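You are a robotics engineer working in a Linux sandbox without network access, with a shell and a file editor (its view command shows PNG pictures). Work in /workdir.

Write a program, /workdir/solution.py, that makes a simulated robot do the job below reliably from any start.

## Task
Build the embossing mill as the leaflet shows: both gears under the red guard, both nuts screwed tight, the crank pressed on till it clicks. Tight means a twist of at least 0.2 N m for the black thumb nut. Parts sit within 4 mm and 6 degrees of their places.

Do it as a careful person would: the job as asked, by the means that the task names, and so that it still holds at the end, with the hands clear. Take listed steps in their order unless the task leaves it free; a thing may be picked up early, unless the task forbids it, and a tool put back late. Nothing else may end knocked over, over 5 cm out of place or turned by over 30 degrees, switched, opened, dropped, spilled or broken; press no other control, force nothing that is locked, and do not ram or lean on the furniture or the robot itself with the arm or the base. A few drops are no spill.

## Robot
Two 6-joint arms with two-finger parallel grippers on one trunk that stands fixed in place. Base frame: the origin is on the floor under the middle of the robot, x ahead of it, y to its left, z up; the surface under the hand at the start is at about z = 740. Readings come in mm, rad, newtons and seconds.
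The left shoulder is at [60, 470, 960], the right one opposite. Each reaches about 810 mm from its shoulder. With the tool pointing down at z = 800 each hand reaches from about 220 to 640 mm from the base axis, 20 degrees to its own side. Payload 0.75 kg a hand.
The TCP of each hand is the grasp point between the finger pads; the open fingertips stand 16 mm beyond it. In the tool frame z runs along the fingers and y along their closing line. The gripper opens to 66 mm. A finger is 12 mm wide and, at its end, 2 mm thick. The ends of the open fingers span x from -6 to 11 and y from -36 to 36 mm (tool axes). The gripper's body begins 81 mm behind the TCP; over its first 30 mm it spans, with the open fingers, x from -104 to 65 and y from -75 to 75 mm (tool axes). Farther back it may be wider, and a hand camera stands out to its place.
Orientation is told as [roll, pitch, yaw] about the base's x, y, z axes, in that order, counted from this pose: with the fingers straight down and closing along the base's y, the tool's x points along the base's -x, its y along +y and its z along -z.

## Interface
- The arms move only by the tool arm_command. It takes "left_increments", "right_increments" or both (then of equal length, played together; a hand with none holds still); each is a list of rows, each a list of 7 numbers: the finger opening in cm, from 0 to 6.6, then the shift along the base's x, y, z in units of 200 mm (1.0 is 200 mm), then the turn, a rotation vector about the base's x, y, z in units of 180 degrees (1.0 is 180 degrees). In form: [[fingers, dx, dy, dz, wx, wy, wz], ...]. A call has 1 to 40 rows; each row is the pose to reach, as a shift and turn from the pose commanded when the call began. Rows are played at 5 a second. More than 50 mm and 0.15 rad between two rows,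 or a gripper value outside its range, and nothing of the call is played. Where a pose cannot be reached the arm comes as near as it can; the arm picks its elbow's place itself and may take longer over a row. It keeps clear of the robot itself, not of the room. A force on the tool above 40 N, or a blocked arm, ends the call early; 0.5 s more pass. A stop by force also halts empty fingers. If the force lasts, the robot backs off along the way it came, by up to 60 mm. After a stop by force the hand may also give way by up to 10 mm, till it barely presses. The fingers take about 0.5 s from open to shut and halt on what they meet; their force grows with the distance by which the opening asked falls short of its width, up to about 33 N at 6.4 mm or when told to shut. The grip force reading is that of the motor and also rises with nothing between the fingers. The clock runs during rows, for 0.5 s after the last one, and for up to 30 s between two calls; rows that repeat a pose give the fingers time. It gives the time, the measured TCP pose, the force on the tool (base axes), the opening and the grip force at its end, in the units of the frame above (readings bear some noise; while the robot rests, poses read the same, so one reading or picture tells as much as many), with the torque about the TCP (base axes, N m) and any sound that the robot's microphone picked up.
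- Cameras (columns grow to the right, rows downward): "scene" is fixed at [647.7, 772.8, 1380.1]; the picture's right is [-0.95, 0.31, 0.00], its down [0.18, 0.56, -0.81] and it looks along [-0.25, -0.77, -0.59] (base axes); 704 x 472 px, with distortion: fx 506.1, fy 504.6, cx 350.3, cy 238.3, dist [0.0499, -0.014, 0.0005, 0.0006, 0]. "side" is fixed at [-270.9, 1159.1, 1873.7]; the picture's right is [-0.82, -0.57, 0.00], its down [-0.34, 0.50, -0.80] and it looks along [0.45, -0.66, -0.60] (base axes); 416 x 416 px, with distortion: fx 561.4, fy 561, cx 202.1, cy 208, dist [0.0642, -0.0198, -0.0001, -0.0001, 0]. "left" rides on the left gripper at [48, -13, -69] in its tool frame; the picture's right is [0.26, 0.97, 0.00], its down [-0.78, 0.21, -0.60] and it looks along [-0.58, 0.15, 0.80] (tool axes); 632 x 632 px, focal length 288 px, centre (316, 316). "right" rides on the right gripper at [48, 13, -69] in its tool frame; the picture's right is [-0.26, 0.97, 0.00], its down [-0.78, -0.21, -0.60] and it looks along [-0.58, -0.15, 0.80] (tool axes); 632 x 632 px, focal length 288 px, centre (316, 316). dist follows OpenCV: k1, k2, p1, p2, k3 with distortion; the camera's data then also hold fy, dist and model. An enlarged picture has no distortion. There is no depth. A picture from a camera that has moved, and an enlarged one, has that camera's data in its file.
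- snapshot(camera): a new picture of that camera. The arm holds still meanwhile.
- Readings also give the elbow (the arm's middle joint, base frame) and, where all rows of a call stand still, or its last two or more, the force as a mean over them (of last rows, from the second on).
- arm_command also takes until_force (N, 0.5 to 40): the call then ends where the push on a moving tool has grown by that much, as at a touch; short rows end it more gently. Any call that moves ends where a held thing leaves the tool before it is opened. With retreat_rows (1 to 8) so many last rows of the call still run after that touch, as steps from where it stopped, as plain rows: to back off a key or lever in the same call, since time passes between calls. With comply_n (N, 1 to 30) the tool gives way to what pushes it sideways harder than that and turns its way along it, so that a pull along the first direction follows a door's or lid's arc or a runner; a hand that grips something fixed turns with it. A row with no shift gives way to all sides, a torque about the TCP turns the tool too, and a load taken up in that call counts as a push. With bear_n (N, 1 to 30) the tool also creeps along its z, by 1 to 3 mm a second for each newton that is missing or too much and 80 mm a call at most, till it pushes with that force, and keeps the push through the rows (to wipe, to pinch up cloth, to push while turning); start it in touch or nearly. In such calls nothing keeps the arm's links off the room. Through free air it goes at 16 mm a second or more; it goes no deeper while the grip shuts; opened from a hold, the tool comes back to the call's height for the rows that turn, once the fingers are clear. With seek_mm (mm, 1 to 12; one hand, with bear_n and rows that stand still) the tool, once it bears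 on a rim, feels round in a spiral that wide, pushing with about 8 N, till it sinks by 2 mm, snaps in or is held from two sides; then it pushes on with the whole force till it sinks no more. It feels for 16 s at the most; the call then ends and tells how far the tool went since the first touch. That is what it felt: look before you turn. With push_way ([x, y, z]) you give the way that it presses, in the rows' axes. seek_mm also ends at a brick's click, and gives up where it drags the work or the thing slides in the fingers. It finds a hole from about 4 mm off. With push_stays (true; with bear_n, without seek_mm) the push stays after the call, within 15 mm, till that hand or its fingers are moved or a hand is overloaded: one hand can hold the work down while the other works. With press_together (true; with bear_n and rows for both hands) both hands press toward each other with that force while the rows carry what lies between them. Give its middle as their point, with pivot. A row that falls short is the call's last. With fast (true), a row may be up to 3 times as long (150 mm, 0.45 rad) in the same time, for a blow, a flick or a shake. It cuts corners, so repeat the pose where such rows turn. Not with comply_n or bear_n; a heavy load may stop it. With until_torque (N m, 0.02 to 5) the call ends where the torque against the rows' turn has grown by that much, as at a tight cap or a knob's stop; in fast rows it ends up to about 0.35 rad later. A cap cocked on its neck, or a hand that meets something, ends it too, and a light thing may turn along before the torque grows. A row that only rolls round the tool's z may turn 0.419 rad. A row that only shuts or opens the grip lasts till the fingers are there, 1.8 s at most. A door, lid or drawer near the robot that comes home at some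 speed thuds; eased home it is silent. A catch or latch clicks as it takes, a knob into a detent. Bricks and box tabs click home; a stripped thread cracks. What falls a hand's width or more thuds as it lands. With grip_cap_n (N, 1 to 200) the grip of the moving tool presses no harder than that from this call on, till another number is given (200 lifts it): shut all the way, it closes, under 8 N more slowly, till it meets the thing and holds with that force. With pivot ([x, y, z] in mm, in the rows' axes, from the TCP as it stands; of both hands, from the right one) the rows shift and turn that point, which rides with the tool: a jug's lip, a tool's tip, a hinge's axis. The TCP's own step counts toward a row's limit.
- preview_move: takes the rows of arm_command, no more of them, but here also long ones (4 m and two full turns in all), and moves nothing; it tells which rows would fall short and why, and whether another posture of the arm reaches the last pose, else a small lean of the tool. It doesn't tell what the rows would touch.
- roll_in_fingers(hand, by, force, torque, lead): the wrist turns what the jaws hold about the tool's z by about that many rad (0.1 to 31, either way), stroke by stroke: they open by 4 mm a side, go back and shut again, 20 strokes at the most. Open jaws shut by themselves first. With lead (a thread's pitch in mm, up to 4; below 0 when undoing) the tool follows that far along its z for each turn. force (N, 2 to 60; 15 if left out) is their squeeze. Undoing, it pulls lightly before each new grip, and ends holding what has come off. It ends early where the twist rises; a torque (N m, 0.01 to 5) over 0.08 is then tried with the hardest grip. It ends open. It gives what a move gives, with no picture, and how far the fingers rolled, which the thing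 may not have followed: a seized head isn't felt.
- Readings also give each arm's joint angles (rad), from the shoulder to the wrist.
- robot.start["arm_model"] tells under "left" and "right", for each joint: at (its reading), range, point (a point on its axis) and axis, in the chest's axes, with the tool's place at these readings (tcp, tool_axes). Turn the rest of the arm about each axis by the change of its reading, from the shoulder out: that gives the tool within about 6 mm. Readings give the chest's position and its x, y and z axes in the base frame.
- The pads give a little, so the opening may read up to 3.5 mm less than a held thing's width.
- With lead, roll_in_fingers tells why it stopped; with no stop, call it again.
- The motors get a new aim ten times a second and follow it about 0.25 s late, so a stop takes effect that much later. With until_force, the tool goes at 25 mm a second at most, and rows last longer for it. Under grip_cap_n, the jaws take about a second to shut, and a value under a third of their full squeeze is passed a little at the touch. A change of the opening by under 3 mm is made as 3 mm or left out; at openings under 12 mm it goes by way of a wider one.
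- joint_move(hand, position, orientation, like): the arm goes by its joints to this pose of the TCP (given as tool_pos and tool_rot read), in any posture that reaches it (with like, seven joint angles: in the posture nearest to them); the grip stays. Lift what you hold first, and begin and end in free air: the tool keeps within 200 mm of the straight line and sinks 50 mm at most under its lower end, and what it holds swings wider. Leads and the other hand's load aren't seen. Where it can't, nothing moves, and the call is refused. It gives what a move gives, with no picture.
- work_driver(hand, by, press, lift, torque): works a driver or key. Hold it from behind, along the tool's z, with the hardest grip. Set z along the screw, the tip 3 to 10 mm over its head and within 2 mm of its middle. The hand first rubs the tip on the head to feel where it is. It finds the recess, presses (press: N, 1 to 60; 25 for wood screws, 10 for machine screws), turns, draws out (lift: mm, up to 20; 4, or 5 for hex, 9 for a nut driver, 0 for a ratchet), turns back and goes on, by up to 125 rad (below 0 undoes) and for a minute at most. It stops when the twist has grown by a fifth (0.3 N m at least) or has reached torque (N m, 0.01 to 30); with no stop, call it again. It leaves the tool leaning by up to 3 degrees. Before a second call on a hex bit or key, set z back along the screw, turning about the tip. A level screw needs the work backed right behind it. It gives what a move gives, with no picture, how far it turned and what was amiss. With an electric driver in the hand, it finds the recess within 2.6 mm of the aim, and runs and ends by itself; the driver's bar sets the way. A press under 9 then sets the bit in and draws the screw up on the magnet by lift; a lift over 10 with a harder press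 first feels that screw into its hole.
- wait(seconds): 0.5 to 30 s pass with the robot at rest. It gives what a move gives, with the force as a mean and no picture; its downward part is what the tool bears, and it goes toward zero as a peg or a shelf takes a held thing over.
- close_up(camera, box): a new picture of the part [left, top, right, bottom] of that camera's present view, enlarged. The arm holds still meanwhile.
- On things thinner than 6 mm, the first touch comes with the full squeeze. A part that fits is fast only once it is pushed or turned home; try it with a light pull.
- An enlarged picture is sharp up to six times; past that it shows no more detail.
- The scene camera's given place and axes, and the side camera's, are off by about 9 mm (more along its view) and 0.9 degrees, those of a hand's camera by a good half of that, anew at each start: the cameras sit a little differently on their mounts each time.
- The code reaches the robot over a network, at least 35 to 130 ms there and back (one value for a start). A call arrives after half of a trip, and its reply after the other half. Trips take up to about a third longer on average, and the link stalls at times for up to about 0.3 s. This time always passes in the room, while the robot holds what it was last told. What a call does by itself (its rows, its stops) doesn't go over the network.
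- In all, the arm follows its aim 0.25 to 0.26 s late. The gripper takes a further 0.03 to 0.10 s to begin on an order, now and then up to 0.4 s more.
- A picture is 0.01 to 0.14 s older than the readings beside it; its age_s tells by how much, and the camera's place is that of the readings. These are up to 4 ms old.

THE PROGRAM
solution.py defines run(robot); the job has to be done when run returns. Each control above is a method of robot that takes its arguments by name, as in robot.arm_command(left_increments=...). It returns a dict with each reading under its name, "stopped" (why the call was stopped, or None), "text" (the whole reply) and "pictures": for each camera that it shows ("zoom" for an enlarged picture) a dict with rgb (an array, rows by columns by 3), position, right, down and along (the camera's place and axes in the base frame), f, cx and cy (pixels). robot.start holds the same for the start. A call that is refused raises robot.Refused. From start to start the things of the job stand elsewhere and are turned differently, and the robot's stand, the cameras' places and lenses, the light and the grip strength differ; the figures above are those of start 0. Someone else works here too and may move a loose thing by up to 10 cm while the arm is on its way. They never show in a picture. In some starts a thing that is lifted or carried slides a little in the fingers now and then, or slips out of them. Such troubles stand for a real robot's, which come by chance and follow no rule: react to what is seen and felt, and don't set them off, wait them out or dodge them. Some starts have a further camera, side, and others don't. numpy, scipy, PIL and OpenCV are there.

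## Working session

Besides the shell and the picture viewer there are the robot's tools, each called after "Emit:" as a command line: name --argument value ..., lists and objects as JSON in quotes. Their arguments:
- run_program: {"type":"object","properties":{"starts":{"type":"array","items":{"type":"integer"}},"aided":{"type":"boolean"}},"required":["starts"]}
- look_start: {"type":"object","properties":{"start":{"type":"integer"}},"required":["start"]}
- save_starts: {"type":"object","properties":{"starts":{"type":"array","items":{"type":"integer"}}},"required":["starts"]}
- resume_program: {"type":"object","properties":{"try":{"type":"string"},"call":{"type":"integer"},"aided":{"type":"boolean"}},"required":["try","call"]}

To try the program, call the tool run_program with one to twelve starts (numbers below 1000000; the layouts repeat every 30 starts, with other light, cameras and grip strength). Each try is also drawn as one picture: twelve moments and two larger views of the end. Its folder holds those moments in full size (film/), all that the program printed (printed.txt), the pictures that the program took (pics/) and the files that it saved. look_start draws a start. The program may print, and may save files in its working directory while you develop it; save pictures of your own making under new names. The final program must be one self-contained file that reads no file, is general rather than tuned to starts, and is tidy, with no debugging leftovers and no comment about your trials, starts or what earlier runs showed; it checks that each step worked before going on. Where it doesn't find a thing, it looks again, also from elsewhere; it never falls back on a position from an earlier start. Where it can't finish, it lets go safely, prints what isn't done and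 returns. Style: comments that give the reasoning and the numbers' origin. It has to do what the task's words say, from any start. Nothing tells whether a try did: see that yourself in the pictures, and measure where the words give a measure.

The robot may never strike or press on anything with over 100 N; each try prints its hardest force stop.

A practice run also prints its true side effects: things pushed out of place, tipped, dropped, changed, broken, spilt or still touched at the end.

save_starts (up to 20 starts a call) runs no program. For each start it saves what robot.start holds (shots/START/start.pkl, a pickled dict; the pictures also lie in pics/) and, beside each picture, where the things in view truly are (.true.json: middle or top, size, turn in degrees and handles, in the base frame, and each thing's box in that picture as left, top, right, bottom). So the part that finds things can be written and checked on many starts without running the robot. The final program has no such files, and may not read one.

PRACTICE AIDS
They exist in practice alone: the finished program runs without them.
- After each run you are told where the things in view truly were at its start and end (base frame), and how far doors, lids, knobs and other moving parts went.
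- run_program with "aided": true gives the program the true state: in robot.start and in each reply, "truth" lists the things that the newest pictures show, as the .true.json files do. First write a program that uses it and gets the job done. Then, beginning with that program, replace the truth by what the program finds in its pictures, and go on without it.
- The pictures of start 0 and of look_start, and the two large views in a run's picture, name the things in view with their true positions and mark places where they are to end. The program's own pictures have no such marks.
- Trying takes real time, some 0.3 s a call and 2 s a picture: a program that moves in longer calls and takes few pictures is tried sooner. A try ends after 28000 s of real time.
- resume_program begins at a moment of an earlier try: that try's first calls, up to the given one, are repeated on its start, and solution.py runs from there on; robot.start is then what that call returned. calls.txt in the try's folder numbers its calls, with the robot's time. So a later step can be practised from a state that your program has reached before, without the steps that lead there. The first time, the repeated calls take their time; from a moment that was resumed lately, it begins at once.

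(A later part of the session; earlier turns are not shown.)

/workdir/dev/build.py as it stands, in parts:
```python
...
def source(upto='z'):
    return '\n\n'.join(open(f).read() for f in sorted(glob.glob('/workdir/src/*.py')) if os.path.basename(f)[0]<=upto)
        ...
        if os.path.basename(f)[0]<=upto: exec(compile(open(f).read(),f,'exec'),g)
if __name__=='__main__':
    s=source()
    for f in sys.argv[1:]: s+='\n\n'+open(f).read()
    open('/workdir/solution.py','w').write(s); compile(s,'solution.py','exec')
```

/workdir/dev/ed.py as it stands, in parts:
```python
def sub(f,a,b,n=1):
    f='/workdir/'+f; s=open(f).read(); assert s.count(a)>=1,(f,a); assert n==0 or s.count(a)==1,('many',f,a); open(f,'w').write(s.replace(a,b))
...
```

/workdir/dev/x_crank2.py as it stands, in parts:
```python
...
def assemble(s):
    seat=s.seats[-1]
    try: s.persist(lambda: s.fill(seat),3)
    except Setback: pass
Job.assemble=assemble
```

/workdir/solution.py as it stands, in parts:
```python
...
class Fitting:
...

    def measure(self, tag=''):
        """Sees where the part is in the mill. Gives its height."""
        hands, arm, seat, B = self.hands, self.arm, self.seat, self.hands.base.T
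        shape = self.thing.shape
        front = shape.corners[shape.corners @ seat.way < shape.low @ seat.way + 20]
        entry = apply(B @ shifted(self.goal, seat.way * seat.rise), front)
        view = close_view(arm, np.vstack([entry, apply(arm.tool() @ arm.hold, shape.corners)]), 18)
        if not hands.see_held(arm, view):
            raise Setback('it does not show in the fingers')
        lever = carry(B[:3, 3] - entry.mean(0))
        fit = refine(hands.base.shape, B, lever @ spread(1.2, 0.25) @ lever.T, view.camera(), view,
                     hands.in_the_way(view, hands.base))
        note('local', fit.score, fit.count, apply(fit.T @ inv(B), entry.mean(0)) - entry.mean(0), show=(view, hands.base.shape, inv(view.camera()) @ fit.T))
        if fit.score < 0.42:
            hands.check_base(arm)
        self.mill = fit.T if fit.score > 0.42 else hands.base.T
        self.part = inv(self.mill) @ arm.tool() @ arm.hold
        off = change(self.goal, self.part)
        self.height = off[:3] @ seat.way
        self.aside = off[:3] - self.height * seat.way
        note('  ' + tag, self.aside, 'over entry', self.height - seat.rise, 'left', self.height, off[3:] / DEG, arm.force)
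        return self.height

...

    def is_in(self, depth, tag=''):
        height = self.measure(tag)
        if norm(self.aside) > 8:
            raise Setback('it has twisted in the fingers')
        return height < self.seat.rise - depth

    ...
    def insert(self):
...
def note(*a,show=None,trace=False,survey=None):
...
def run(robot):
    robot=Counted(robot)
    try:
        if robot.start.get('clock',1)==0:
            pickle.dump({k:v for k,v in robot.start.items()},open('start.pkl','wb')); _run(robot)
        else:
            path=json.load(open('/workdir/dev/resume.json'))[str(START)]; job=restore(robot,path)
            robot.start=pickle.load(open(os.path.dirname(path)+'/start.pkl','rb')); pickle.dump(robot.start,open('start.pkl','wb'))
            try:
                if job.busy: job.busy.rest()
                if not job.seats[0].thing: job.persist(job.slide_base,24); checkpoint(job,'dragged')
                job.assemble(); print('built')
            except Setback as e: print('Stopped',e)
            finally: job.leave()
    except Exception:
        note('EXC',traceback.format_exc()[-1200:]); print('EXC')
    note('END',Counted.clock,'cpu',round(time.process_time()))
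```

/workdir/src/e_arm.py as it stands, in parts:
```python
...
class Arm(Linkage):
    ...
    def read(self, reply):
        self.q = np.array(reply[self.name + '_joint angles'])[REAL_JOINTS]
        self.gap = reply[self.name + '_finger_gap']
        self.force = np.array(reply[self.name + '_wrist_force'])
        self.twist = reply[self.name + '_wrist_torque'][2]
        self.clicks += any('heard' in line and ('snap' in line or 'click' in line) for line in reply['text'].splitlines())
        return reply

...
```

```bash
cd /workdir && cat src/o_job.py
```

```text
# ----------------------------------------------------------------------------------------
# The job: look round, slide the base into reach, then follow the leaflet step by step.
# ----------------------------------------------------------------------------------------

# For the left hand, mirrored for the right: x, y, z, the lean outward and the turn. Between
# them they show each point of that side of the table twice, clear of the fingers.
LOOKOUTS = ((300, 140, 1040, 0.5, 1.6), (480, 220, 1100, 0.5, 1.6), (480, 380, 1100, 0.0, -1.2), (300, 300, 1100, 0.0, -0.4))
# What is kept free round the mill, in its frame: room for the hands, and more at the crank's end.
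WORK_SPACE = Shape([box((-110, 150), (-100, 100), (0, 8))], (), 20.0)
# A part can only be hidden by one that comes this near to its middle.
HIDING_PLACE = Shape([box((-20, 20), (-20, 20), (0, 8))], (), 20.0)


class Job(Hands):
    def __init__(self, robot):
        super().__init__(robot)
        self.seats = leaflet()
        self.base.lost = True
        self.workplace = None
        self.pulls = 0
        self.clues = []             # where parts were lost
        self.setbacks = (Setback, robot.Refused, ValueError)       # the last: a fit or path with no solution
        self.shaken = 0             # setbacks in a row that have left the busy hand wherever it was

    def keep_free(self):
        """The work space, and the straight way to it for as long as the base stands elsewhere."""
        here = self.calibration.place
        on_the_way = [here + np.r_[self.workplace[:2] - here[:2], 0] * t for t in np.linspace(0, 1, 5)]
        return ([Thing(WORK_SPACE, self.calibration.base(self.workplace))]
                + [Thing(self.base.shape, self.calibration.base(place)) for place in on_the_way])

    # --- finding things ---

    def lookouts(self, arms):
        """Takes the cameras over the whole table, and yields the arm at each stop."""
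        for arm in arms:
            for x, y, z, lean, turn in LOOKOUTS:
                x, y = np.add((x, -arm.sign * y), self.chance.uniform(-10, 10, 2))
                heading = np.arctan2(y - arm.shoulder[1], x - arm.shoulder[0])
                arm.opening = FULL_GAP
                self.travel(arm, pose((x, y, z), rot_z(heading) @ rot_y(-lean) @ rot_z(-arm.sign * turn - heading) @ DOWN))
                yield arm

    def find_base(self):
        known = self.base in self.things
        nearby = self.tour(self.base.centre(), 280, 2 * known)
        for arm in itertools.chain(nearby, self.lookouts(self.arms)):
            if known and self.see_base(arm, 0.5):
                break
            middle = TopView(whole_view(arm)).base_middle(self.loose_parts())
            if middle is not None:
                self.calibration.restart(middle)
                self.place_mill()
                if self.see_base(arm, 0.5):
                    break
        else:
            raise Setback('the base is not to be seen')
        self.base.lost = False
        self.things = self.others(self.base) + [self.base]

    def calibrate(self):
        """Three different views of the base bring each arm's error from 20 mm down to about 2."""
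        for arm in sorted(self.arms, key=lambda arm: arm is not self.busy):
            if sum(self.see_base(arm) for _ in self.tour(self.base.centre(), 270, 3, [arm])) < 2:
                self.base.lost = True
                raise Setback('the base is not where it was')
        return True

    def survey(self, known, clues=(), least=0):
        """Looks for the parts that are not among the `known`: at the clues, all over the table,
        and then closely at whatever is still in doubt. It makes `least` stops in any case."""
        names, wanted = [thing.kind.name for thing in known if thing.kind], [seat.kind.name for seat in self.seats]
        survey = Survey(known, {name: wanted.count(name) - names.count(name) for name in wanted})
        stops = [self.tour(np.r_[clue[:2], MAT_Z], 260, 3) for clue in clues]
        stops.append(self.lookouts(sorted(self.arms, key=lambda arm: arm is not self.busy)))
        stops.append(arm for point in itertools.islice(iter(survey.puzzle, None), 5) for arm in self.tour(np.array(point), 230, 2))
        for arm in itertools.chain(*stops):
            survey.add(whole_view(arm))
            if len(survey.tops) > 1:
                survey.identify()
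            note('SURVEY', len(survey.spots), len(survey.findings), [kind.name for kind in survey.open_kinds()], survey=survey)
            if not survey.open_kinds() and len(survey.tops) >= least:
                break
        note('FOUND', *[f'\n      {f.kind.name} {f.centre()} up {f.T[2, :3] * 10} {np.array(f.scores) * 100}' for f in survey.result()])
        self.things = known + [Thing(found.shape, found.T, found.kind, found.cov + spread(1.5, 0.5)) for found in survey.result()]
        return survey

    def look_round(self):
        """Maps the whole table anew: the loose parts, and the mats and the leaflet, which can shift as well."""
        survey = self.survey(self.fixed_things(), least=2 * len(LOOKOUTS))
        self.things = [thing for thing in self.things if thing.kind]
        fixtures = survey.fixtures(self.things)
        self.things += fixtures
        if self.workplace is None:
            self.workplace = choose_workplace(fixtures, self.loose_parts())
        note('FIXTURES', *[f.corners()[:4, :2].ravel() for f in fixtures], self.workplace)
        return survey

    def search(self):
        """Looks for the parts whose place isn't known. If one stays in doubt, another may have
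        been moved onto it: then all are looked for anew, and the place where it was is cleared."""
        clues, self.clues = self.clues, []
        if self.survey(self.things, clues).open_kinds():
            doubtful = self.look_round().open_kinds()
            places = [Thing(HIDING_PLACE, pose(np.r_[clue[:2], TABLE_Z])) for clue in clues if doubtful]
            self.clear_away([part for place in places for part in self.neighbours(place, 5) if part.kind not in doubtful], places)

    # --- setbacks ---

    def free_hand(self):
        """After a setback: puts down what is still held, and takes the hand out of the way."""
        arm = self.busy
        if arm:
            arm.resistance = np.zeros(3)
            arm.rest()
        if arm and arm.held and arm.gap > EMPTY_GAP and self.shaken > 3:
            self.set_down(arm)
        elif arm and arm.held and arm.gap > EMPTY_GAP:
            self.set_aside(arm, self.keep_free())
        elif arm:
            if arm.held:
                self.clues.append(apply(arm.tool(), (0, 0, TIP_Z)))
                self.things, arm.held = self.others(arm.held), None
            if arm.opening == 0:
                arm.grip(min(arm.gap + 12, FULL_GAP))
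            if arm.tool()[2, 3] < TABLE_Z + 170:
                self.withdraw(arm)
        self.shaken = 0

    def take_stock(self):
        if self.shaken:
            self.free_hand()
        if self.base.lost:
            self.find_base()
        for thing in [thing for thing in self.things if thing.lost]:
            self.clues.append(thing.centre())
            self.things.remove(thing)
        if self.clues:
            self.search()

    def persist(self, action, tries):
        """Repeats an action till it tells that it is done, putting things right after each setback."""
        reason = 'it takes too many moves'
        for _ in range(tries):
            try:
                self.take_stock()
                if action():
                    return
            except self.setbacks as setback:
                note('SETBACK', setback, trace=True)
                reason, self.shaken = str(setback), self.shaken + 1
        raise Setback(reason)

    # --- sliding the base ---

    def clear_away(self, parts, places=()):
        """Takes the first of these parts that can be moved to a free spot, away from the mill and
        from the `places`. False if none can."""
        for part in parts:
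            step = plan(self.arms, part, None, self.base.T, self.things, self.keep_free() + list(places))
            if step:
                note('CLEAR', part.kind.name, step.cost, step.arm.name, step.goal[:3, 3])
                self.pick(step.arm, part, step.grip)
                self.put_down(step.arm, step.goal)
                return True
        return False

    def slide_base(self):
        """One pull, or one part out of the way. True once the base stands well enough."""
        crowd = self.neighbours(Thing(self.base.shape, self.calibration.base(self.workplace)), ELBOW_ROOM)
        if self.clear_away(crowd + [other for part in crowd for other in self.neighbours(part, 40)]):
            return False
        left = misplacement(self.calibration.place, self.workplace)
        note('PLACE', self.calibration.place * (1, 1, 1 / DEG), left)
        if left < 35 + 3 * self.pulls:
            return True
        series = plan_pulls(self.calibration.place, self.workplace, self.arms, Ground(self.others(self.base)), self.stalled)
        note('SERIES', series[:1])
        if not series or series[0][0] > 45:
            if self.clear_away([part for area in self.keep_free()[1:] for part in self.neighbours(area, 35)]):
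                return False
        self.pulls += 1
        if not any(self.pull(pin, step, count) for _, pin, step, count in series):
            raise Setback('the base cannot be pulled into reach')
        return False

    # --- the leaflet's steps ---

    def choose_step(self, seat, parts):
        """(step, part): the cheapest next move toward filling a seat, which may be to clear away
        a part that is in the fingers' way or, failing all else, a shove."""
        def offer(step, part, more=0.0):
            options.extend([(step.cost + more, step, part)] if step else [])

        def cheapest():
            return min((cost for cost, _, _ in options), default=np.inf)

        options, keep_free = [], self.keep_free()
        for part in parts:
            offer(plan(self.arms, part, seat, self.base.T, self.things, keep_free), part)
        for part in parts if cheapest() > 2 * REGRIP + 1 else ():
            hindrances = self.hindrances(part)
            for other in dict.fromkeys(hindrances + self.neighbours(part, 50)):
                first = plan(self.arms, other, None, self.base.T, self.things, keep_free)
                then = first and plan(self.arms, part, seat, self.base.T, self.others(other), keep_free)
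                offer(first, other, 1 + then.cost if then else 12 if other in hindrances else 80)
        for part in parts if cheapest() > 10 else ():
            if min(pick_costs(arm, part, self.fixed_things()).min() for arm in self.arms) < 1:
                continue        # it is within easy reach as it is
            shove, unhindered = plan_shove(self.arms, part, self.things), plan_shove(self.arms, part, self.fixed_things())
            then = shove and plan(self.arms, shove.result(part), seat, self.base.T, self.others(part), keep_free)
            offer(shove, part, min(then.cost, 20) if then else 20)
            for other in self.loose_parts():
                if unhindered and other is not part and unhindered.meets(part, other):
                    ahead = [unhindered.result(part, times) for times in (0.5, 1, 1.5, 2)]
                    offer(plan(self.arms, other, None, self.base.T, self.things, keep_free + ahead), other, 15)
        if not options:
            self.look_round()
            raise Setback('no grip reaches the part')
        return min(options, key=lambda option: option[0])[1:]

    def sits(self, arm, seat, thing):
        """Whether a part is in its seat, by one picture; None if it doesn't show there."""
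        goal, way = self.base.T @ thing.fitted, self.base.T[:3, :3] @ seat.way
        # The crank swings round the roller and, till it is pressed on, can creep out and droop.
        swings = seat.kind.name == 'crank'
        thing.T, thing.cov = goal, spread(0.5, 1 + 3 * swings)
        thing.cov[:3, :3] += np.outer(way, way) * (2 + 3 * swings + seat.early / 2) ** 2
        thing.cov[3:, 3:] += np.outer(way, way) * (15 * DEG * swings) ** 2
        if self.see(arm, thing, 4 + 4 * swings, seat.kind.seated) is None:
            return None
        seen = inv(self.base.T) @ thing.T
        off = seen[:3, 3] - seat.T[:3, 3]
        off[2] -= np.clip(off[2], -2.5, 0)      # it cannot be too low: pictures tell distances least well
        along = np.clip(off @ seat.way, *seat.run)
        note('SITS', off, seat.kind.angle(seat.T, seen) / DEG)
        # Three quarters of the 4 mm and 6 degrees that are allowed; the rest is for measuring.
        # The loose crank droops by some 2 degrees for each mm that it is farther out.
        droop = (6 + 2 * max(along, 0)) * (swings and not seat.fast)
        if norm(off - along * seat.way) > 3 or seat.kind.angle(seat.T, seen) > (4.5 + swings + droop) * DEG:
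            return False
        thing.fitted = pose(seat.T[:3, 3] + along * seat.way, seen[:3, :3] if swings else thing.fitted[:3, :3])
        return True

    def check_seat(self, seat):
        """Looks, from elsewhere too if need be, whether a part sits. If not, it is loose again."""
        thing, looks, seen = seat.thing, 0, []
        stops = itertools.chain([self.busy] if self.busy else [], self.tour(thing.centre(), 190, 3))
        for looks, arm in enumerate(filter(self.see_base, stops), 1):
            verdict = self.sits(arm, seat, thing)
            if verdict:
                return self.place_mill()
            seen += [] if verdict is None else [thing.T]
            if len(seen) == 2:
                break
        if looks < 2:
            self.base.lost = True
            raise Setback('the base is not where it was')
        seat.thing, thing.fitted, thing.lost = None, None, not seen
        thing.T = seen[-1] if seen else thing.T
        raise Setback('it does not sit in its place')

    def fit(self, arm, seat, goal):
        thing = arm.held
        for each in self.arms:
            each.clicks = 0
        seat.failed.append((self.base.T @ goal @ inv(arm.hold))[:3, :3])     # it only counts if there is a next time
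        fitting = Fitting(self, arm, seat, goal)
        try:
            fitting.insert()
        except Setback as setback:
            note('FIT', setback)
            if arm.gap > EMPTY_GAP:     # if it has slipped out instead, it may have fallen into place
                fitting.back_out()
                raise
        seat.thing, seat.fast, thing.fitted = thing, not any(seat.run), goal
        if seat.kind.name == 'nut' and arm.gap > EMPTY_GAP:
            arm.held = None
            return self.screw(arm, seat, fitting.height, True)
        if not seat.fast:
            thing.fitted = shifted(seat.T, seat.way * np.clip(fitting.height, *seat.run))
        self.let_go(arm)
        self.withdraw(arm, 30 + seat.rise)
        return self.place_mill()

    def screw(self, arm, seat, left, gripped):
        Screwing(self, arm, seat, left).screw(gripped)
        seat.fast = True
        self.withdraw(arm)

    def finish(self, seat):
        """Checks a part that has been put in its place, and makes it fast if it isn't yet."""
        self.check_seat(seat)
        if seat.fast:
            seat.done = True
        elif seat.kind.name == 'crank':
            press_crank(self, seat)
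            seat.fast, seat.thing.fitted = True, pose(seat.T[:3, 3] - 5 * seat.way, seat.thing.fitted[:3, :3])
            self.park()
        else:
            above = by_the_tips(seat.thing.centre() + 30 * UP, DOWN)
            arm = min(self.arms, key=lambda arm: strain(arm, above[None])[0])
            arm.opening = NUT_OPENING
            self.travel(arm, above)
            self.check_base(arm)
            arm.settle(shifted(above, -30 * UP), 2.5)
            self.screw(arm, seat, seat.thing.fitted[2, 3] - seat.T[2, 3], False)

    def bring(self, seat, parts):
        """One move toward having one of these parts in the seat."""
        step, part = self.choose_step(seat, parts)
        note('PLAN', part.kind.name, step.cost, step.arm.name, getattr(step, 'final', 'SHOVE'), part.centre(), step.move if isinstance(step, Shove) else step.goal[:3, 3])
        if isinstance(step, Shove):
            return self.shove(part, step)
        self.pick(step.arm, part, step.grip)
        return self.fit(step.arm, seat, step.goal) if step.final else self.put_down(step.arm, step.goal)

    def fill(self, seat):
        """One move toward having this step of the leaflet done. True once it is."""
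        parts = [part for part in self.loose_parts() if part.kind is seat.kind]
        if seat.thing:
            self.finish(seat)
        elif misplacement(self.calibration.place, self.workplace) > 100 + 3 * self.pulls:
            self.slide_base()
        elif seat.foot and all(np.isinf(seat_costs(arm, seat, self.base.T, self.fixed_things())[0].min()) for arm in self.arms):
            self.pulls = 0
            self.slide_base()
        elif parts:
            self.bring(seat, parts)
        else:
            self.search()
            raise Setback('the part was not found')
        return seat.done

    def inspect(self):
        """A last look at the outer parts, which later steps may have knocked."""
        unseen = [seat for seat in self.seats if seat.kind.name in ('plate', 'nut', 'guard', 'table', 'crank')]
        for arm in filter(self.see_base, self.tour(self.base.centre(), 230, 3)):
            unseen = [seat for seat in unseen if not self.sits(arm, seat, seat.thing)]
            self.place_mill()
            if not unseen:
                break
        for seat in unseen:
            seat.done = False
        return True

    def build(self):
        for arm in self.arms:
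            find_mount(arm, View(arm, self.robot.start['pictures'][arm.name]))
            if arm.tool()[1, 3] > SHELF[1] - 50:        # up and back first, to pass the shelf
                arm.swing([raised(arm.q, 0.3)])
            arm.jump(self.parking(arm))
        self.persist(self.calibrate, 4)
        self.persist(self.look_round, 3)
        checkpoint(self, 'surveyed')
        self.persist(self.slide_base, 40)
        checkpoint(self, 'dragged')
        self.assemble()

    def assemble(self):
        for inspected in (False, True):
            for seat in self.seats:
                if not seat.done:
                    self.persist(lambda: self.fill(seat), 30)
                    checkpoint(self, seat.kind.name)
            if not inspected:
                self.persist(self.inspect, 3)

    def leave(self):
        """Lets go of what is still held, and takes the hands clear."""
        for _ in range(6):
            try:
                if self.shaken:
                    self.free_hand()
                return self.park()
            except self.setbacks:
                self.shaken += 1


def run(robot):
    job = Job(robot)
    try:
        job.build()
        print('The embossing mill is built.')
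    except job.setbacks as setback:
        undone = ', '.join(seat.kind.name for seat in job.seats if not seat.done)
        print(f'Stopped, because {setback}. Not done: {undone}.')
    finally:
        job.leave()
```

```bash
cd /workdir && cat > dev/final.py <<'EOF'
"""src -> clean solution.py: the same code without the logging statements."""
import ast,sys
sys.path.insert(0,'/workdir/dev'); from build import source
def clean():
    s=source(); lines=s.split('\n'); t=ast.parse(s); drop=set()
    def is_log(n): return isinstance(n,ast.Expr) and isinstance(n.value,ast.Call) and getattr(n.value.func,'id','') in('note','checkpoint')
    for n in ast.walk(t):
        if is_log(n) or (isinstance(n,ast.If) and not n.orelse and all(map(is_log,n.body))):
            drop|=set(range(n.lineno-1,n.end_lineno))
    s='\n'.join(l for i,l in enumerate(lines) if i not in drop)
    import re
    s=re.sub(r"self\.measure\('[A-Z]+'\)","self.measure()",s)
    s=re.sub(r"self\.is_in\(depth, '[A-Z]+'\)","self.is_in(depth)",s)
    for a,b in [("def measure(self, tag=''):","def measure(self):"),("def is_in(self, depth, tag=''):","def is_in(self, depth):"),
                ("self.measure(tag)","self.measure()"),("except Setback as setback:\n            if arm.gap","except Setback:\n            if arm.gap")]:
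        assert s.count(a)==1,a
        s=s.replace(a,b)
    assert 'note(' not in s and 'checkpoint' not in s and 'tag=' not in s
    compile(s,'solution.py','exec'); return s
if __name__=='__main__':
    open(sys.argv[1] if len(sys.argv)>1 else '/workdir/solution.py','w').write(clean())
EOF
python3 dev/final.py /tmp/clean.py && wc -l /tmp/clean.py && awk '{n=length($0); if(n>120)a++; if(n>125)b++; if(n>130)c++; if(n>m)m=n} END{print a,b,c,m}' /tmp/clean.py; grep -l EXC runs/04*/log.txt runs/038*/log.txt; python3 -c "import black" ; python3 -c "import pyflakes"; cat dev/ed.py
```

```text
3170 /tmp/clean.py
49 19 6 133
def sub(f,a,b,n=1):
    f='/workdir/'+f; s=open(f).read(); assert s.count(a)>=1,(f,a); assert n==0 or s.count(a)==1,('many',f,a); open(f,'w').write(s.replace(a,b))
def between(f,a,b,new):
    """replace from the start of a up to the start of b (b None: end of file)"""
    f='/workdir/'+f; s=open(f).read(); assert s.count(a)==1,(f,a,s.count(a)); i=s.index(a); j=s.index(b,i+1) if b else len(s); open(f,'w').write(s[:i]+new+s[j:])Traceback (most recent call last):
  File "<string>", line 1, in <module>
    import black
ModuleNotFoundError: No module named 'black'
Traceback (most recent call last):
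  File "<string>", line 1, in <module>
    import pyflakes
ModuleNotFoundError: No module named 'pyflakes'
```

```bash
cd /workdir && python3 - <<'EOF'
import ast
s=open('/tmp/clean.py').read(); t=ast.parse(s)
# locals that are stored and never loaded, and parameters never used
for f in ast.walk(t):
    if isinstance(f,ast.FunctionDef):
        st={n.id for n in ast.walk(f) if isinstance(n,ast.Name) and isinstance(n.ctx,ast.Store)}
        ld={n.id for n in ast.walk(f) if isinstance(n,ast.Name) and isinstance(n.ctx,ast.Load)}
        ar={a.arg for a in f.args.args}
        u=(st|ar)-ld-{'_','self'}
        if u: print(f.name,f.lineno,u)
nod=[(f.name) for f in ast.walk(t) if isinstance(f,(ast.FunctionDef,ast.ClassDef)) and not ast.get_docstring(f) and f.end_lineno-f.lineno>=9]
print(nod)
EOF
awk 'length($0)>120{print NR": "length($0)}' /tmp/clean.py | wc -l; for r in runs/042_*; do echo $r $(grep -c SETBACK $r/log.txt) $(tail -1 $r/log.txt); done
```

```text
visible_edges 266 {'eye'}
['Shape', 'base_shape', 'Linkage', 'Arm', 'feed_table', 'pick_costs', 'Survey', 'Hands', 'Job', 'run', '__init__', '_sample_edges', '__init__', '__init__', '__init__', '__init__', 'examine', 'travel', 'see_base', 'pick', 'put_down', 'shove', '__init__', 'insert', 'regrip', 'find_base', 'take_stock', 'fit', 'build']
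49
runs/042_start240 1 919 END 1437.3 cpu 276
runs/042_start241 3 895 END 1471.6 cpu 204
runs/042_start242 0 919 END 1532.9 cpu 286
runs/042_start250 0 842 END 1358.9 cpu 204
runs/042_start256 2 942 END 1514.2 cpu 354
runs/042_start257 2 829 END 1312.4 cpu 227
runs/042_start258 3 935 END 1445.8 cpu 252
runs/042_start266 1 875 END 1411.8 cpu 292
runs/042_start267 0 837 END 1317.5 cpu 307
runs/042_start299 2 917 END 1428.0 cpu 258
```

```bash
cd /workdir && awk 'length($0)>120 && $0 !~ /note\(/ && $0 !~ /show=/{print FILENAME":"FNR": "$0}' src/*.py | sed 's/^src\///'
```

```text
c_models.py:30:     solids = [box((-7.55, 7.55), (-11, 11), (-z, z))] + [box(flange, (-y, y), (-z, z)) for flange in ((-x, -7.55), (7.55, x))]
c_models.py:62:                    [box((-6.4, 9.4), (-22.1, 22.1), (0, 96.2)), box((-6.4, 40), (-22.1, 22.1), (-30, 96.2), edges=False)], 2.5),
d_vision.py:74:     offset = np.arange(-reach + 1, reach) + ((left - right) / np.minimum(2 * (left - 2 * mid + right), -1e-9)).clip(-1, 1)
d_vision.py:166:         R = rot_exp(np.cross(unit(at), unit(picture.rays(picture.project(at) + np.array([u - reach, v - reach]) * shrink))))
e_arm.py:94:         self.clicks += any('heard' in line and ('snap' in line or 'click' in line) for line in reply['text'].splitlines())
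e_arm.py:102:         self.told_mount = nudge(self.told_mount, change(self.told_mount, inv(self.forward(self.q)) @ told) / self.pictures)
e_arm.py:136:         own = sum(np.cross(at - points, -9.81e-3 * kg * UP) * (np.arange(6) <= last)[:, None] for kg, at, last in masses)
e_arm.py:173:             size = sum(self.row_size(before + (aim - before) * t, before + (aim - before) * (t + 0.5)) for t in (0, 0.5))
e_arm.py:191:         knots = np.r_[0, np.cumsum([sum(self.row_size(a + (b - a) * t, a + (b - a) * (t + 0.25)) for t in np.arange(4) / 4)
f_calibration.py:107:             gain = self.cov @ H.T @ np.linalg.inv(H @ self.cov @ H.T + noise + np.linalg.inv(fit.info + 1e-9 * np.eye(6)))
g_kinds.py:109:     grips += [g for z, cost in ((52, 0.3), (30, 0.5), (12, 0.7)) for g in pinches(Y, np.array([-2.0, 0, z]), 50.0, 3.0, cost)]
g_kinds.py:140:          + [g for x in (-POST_X, POST_X) for y in (-17.7, 17.7) for g in pinches(X, np.array([x, y, 30]), 13.4, 0.0, 0.3)],
h_room.py:91:     return max([q] + [step for step in steps if abs(step - q).max() < 0.5], key=lambda step: arm_clearance(arm, step, things))
h_room.py:114:         for q in np.vstack([np.linspace(a, b, int(4 * arm.row_size(a, b)) + 2)[1:] for a, b in zip([arm.q] + stops, stops)]):
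i_planning.py:95:         costs += 2 * ((abs(kind.grips[:, :3, 1] @ kind.grips[g, :3, 1]) > 0.7) & (np.linalg.norm(tips - tips[g], axis=1) < 20))
i_planning.py:112:     costs = 1.5 * np.maximum(strain(arm, tools), strain(arm, lifted(tools, base[:3, :3] @ seat.outset - out * seat.early)))
i_planning.py:115:         costs += 0.3 * (np.nan_to_num(arm.solve(tools))[..., 5] * arm.sign + 1).clip(0, None)     # room for a first stroke
i_planning.py:122:         costs += np.minimum(*(leaning_strain(arm, (base @ seat.leaning(side) @ goals)[:, None] @ kind.grips) for side in seat.sides))
i_planning.py:134:     return [kind.resting(down, k * np.pi / 8, (*spot, TABLE_Z)) for spot in spots for down in kind.stands for k in range(16)]
j_topview.py:11:     return cv2.morphologyEx(mask.astype(np.uint8), operation, cv2.getStructuringElement(cv2.MORPH_ELLIPSE, (size, size))) > 0
j_topview.py:37:         seen = WORK_AREA & view.holds(uv, 2) & (P[..., 2] > 0) & (unit(self.eye - GROUND_POINTS)[..., 2] > np.cos(55 * DEG))
j_topview.py:62:         self.masks = {colour: morph(morph(mask & seen, cv2.MORPH_CLOSE, 6), cv2.MORPH_OPEN, 6) for colour, mask in masks.items()}
j_topview.py:75:         return ground_mask(self.flatten(apply(thing.T, solid.corners)) for thing in things for solid in thing.shape.solids)
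k_dragging.py:81:                 cost = cost + 0.5 + 0.3 * (18 - spare).clip(0, None) + ((0.02 + 0.04 * radial) * (far - 590).clip(0, None)).min(-1)
k_shoving.py:61:     free = (crowded <= crowded[30, 30] * 1.1) & (distance < distance[30, 30] + 15) & on_table(thing.centre() + shifts, things)
k_shoving.py:87:         tools = np.reshape([by_the_tips(point + R @ (np.sign(R[2].round(2)) * (4.5, 1, 0)), R)      # on their lower edge
k_shoving.py:99:                     and all(hand_clearance(shifted(T, d + UP * 4), 0, others) > 3 for d in (UP * 40, move / 3, move * 2 / 3, move))):
k_survey.py:51:             cover = top.cover(self.leaflet + [thing for thing in solid if colour == 'green' or thing.kind.name != 'base'])
k_survey.py:55:                 kinds = [kind for kind in wanted if COLOURS[kind.name] == colour and 0.65 < length / kind.shape.radius < 4.5]
k_survey.py:81:         if fit.score > max(finding.kind.least, 0.42) and colour > 0.2 and fit.count * finding.shape.step > 3 * finding.shape.radius:
k_survey.py:91:         blockers = screens(spot.view, Thing(kind.shape, pose(at - kind.shape.middle)), self.known + self.result(sure=True))
k_survey.py:103:             for spot in sorted((spot for spot in self.spots if kind in spot.untried), key=lambda spot: -len(spot.points)):
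l_hands.py:39:         return [other for other in loose if costs.min() < np.inf and best_opening(T, width, [other]) > best_opening(T, width, [])]
l_hands.py:75:             for tilt, side, roll, far in itertools.product((0, 0.25, 0.5, 0.75), (-0.8, 0, 0.8), (-1.5, 0, 1.5), (1, 1.3, 1.7)):
l_hands.py:80:                 cost = 3 * (far - 1) + 3 * abs(np.arccos(-way[2]) - 0.5) + 0.3 * abs(roll) + 0.5 * (arm is not self.busy)
l_hands.py:81:                 cost += sum(15 * max(R[:, 2] @ E[:3, 2] - 0.85, 0) + 2 * np.exp((R * E[:3, :3]).sum() - 3) for E in earlier)
l_hands.py:170:                     best.score < thing.kind.least or fit.score * fit.count > (1 + 2 * margin) * best.score * best.count)):
l_hands.py:268:         fitting = (places[k] for k in np.argsort(costs) if costs[k] < np.inf and hand_clearance(tools[k], arm.gap + 10, others) > 0)
l_hands.py:307:             thing.T, thing.cov = shifted(thing.T, (now - apply(thing.T, spot)) * (1, 1, 0)), spread((3, 3, 2), (3, 3, 6))
l_hands.py:310:             behind = (now - apply(thing.T, spot))[:2] @ way[:2] > 9 or (fit.count > 25 and fit.score < thing.kind.least - 0.1)
l_hands.py:350:         start = next(T for T in (backed(tools[0, k], mm) for mm in (85, 70, 50)) if np.isfinite(strain(arm, T[None])[0]))
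o_job.py:7: LOOKOUTS = ((300, 140, 1040, 0.5, 1.6), (480, 220, 1100, 0.5, 1.6), (480, 380, 1100, 0.0, -1.2), (300, 300, 1100, 0.0, -0.4))
o_job.py:41:                 self.travel(arm, pose((x, y, z), rot_z(heading) @ rot_y(-lean) @ rot_z(-arm.sign * turn - heading) @ DOWN))
o_job.py:76:         stops.append(arm for point in itertools.islice(iter(survey.puzzle, None), 5) for arm in self.tour(np.array(point), 230, 2))
o_job.py:85:         self.things = known + [Thing(found.shape, found.T, found.kind, found.cov + spread(1.5, 0.5)) for found in survey.result()]
o_job.py:106:             self.clear_away([part for place in places for part in self.neighbours(place, 5) if part.kind not in doubtful], places)
o_job.py:177:         series = plan_pulls(self.calibration.place, self.workplace, self.arms, Ground(self.others(self.base)), self.stalled)
o_job.py:210:             shove, unhindered = plan_shove(self.arms, part, self.things), plan_shove(self.arms, part, self.fixed_things())
o_job.py:325:         elif seat.foot and all(np.isinf(seat_costs(arm, seat, self.base.T, self.fixed_things())[0].min()) for arm in self.arms):
```

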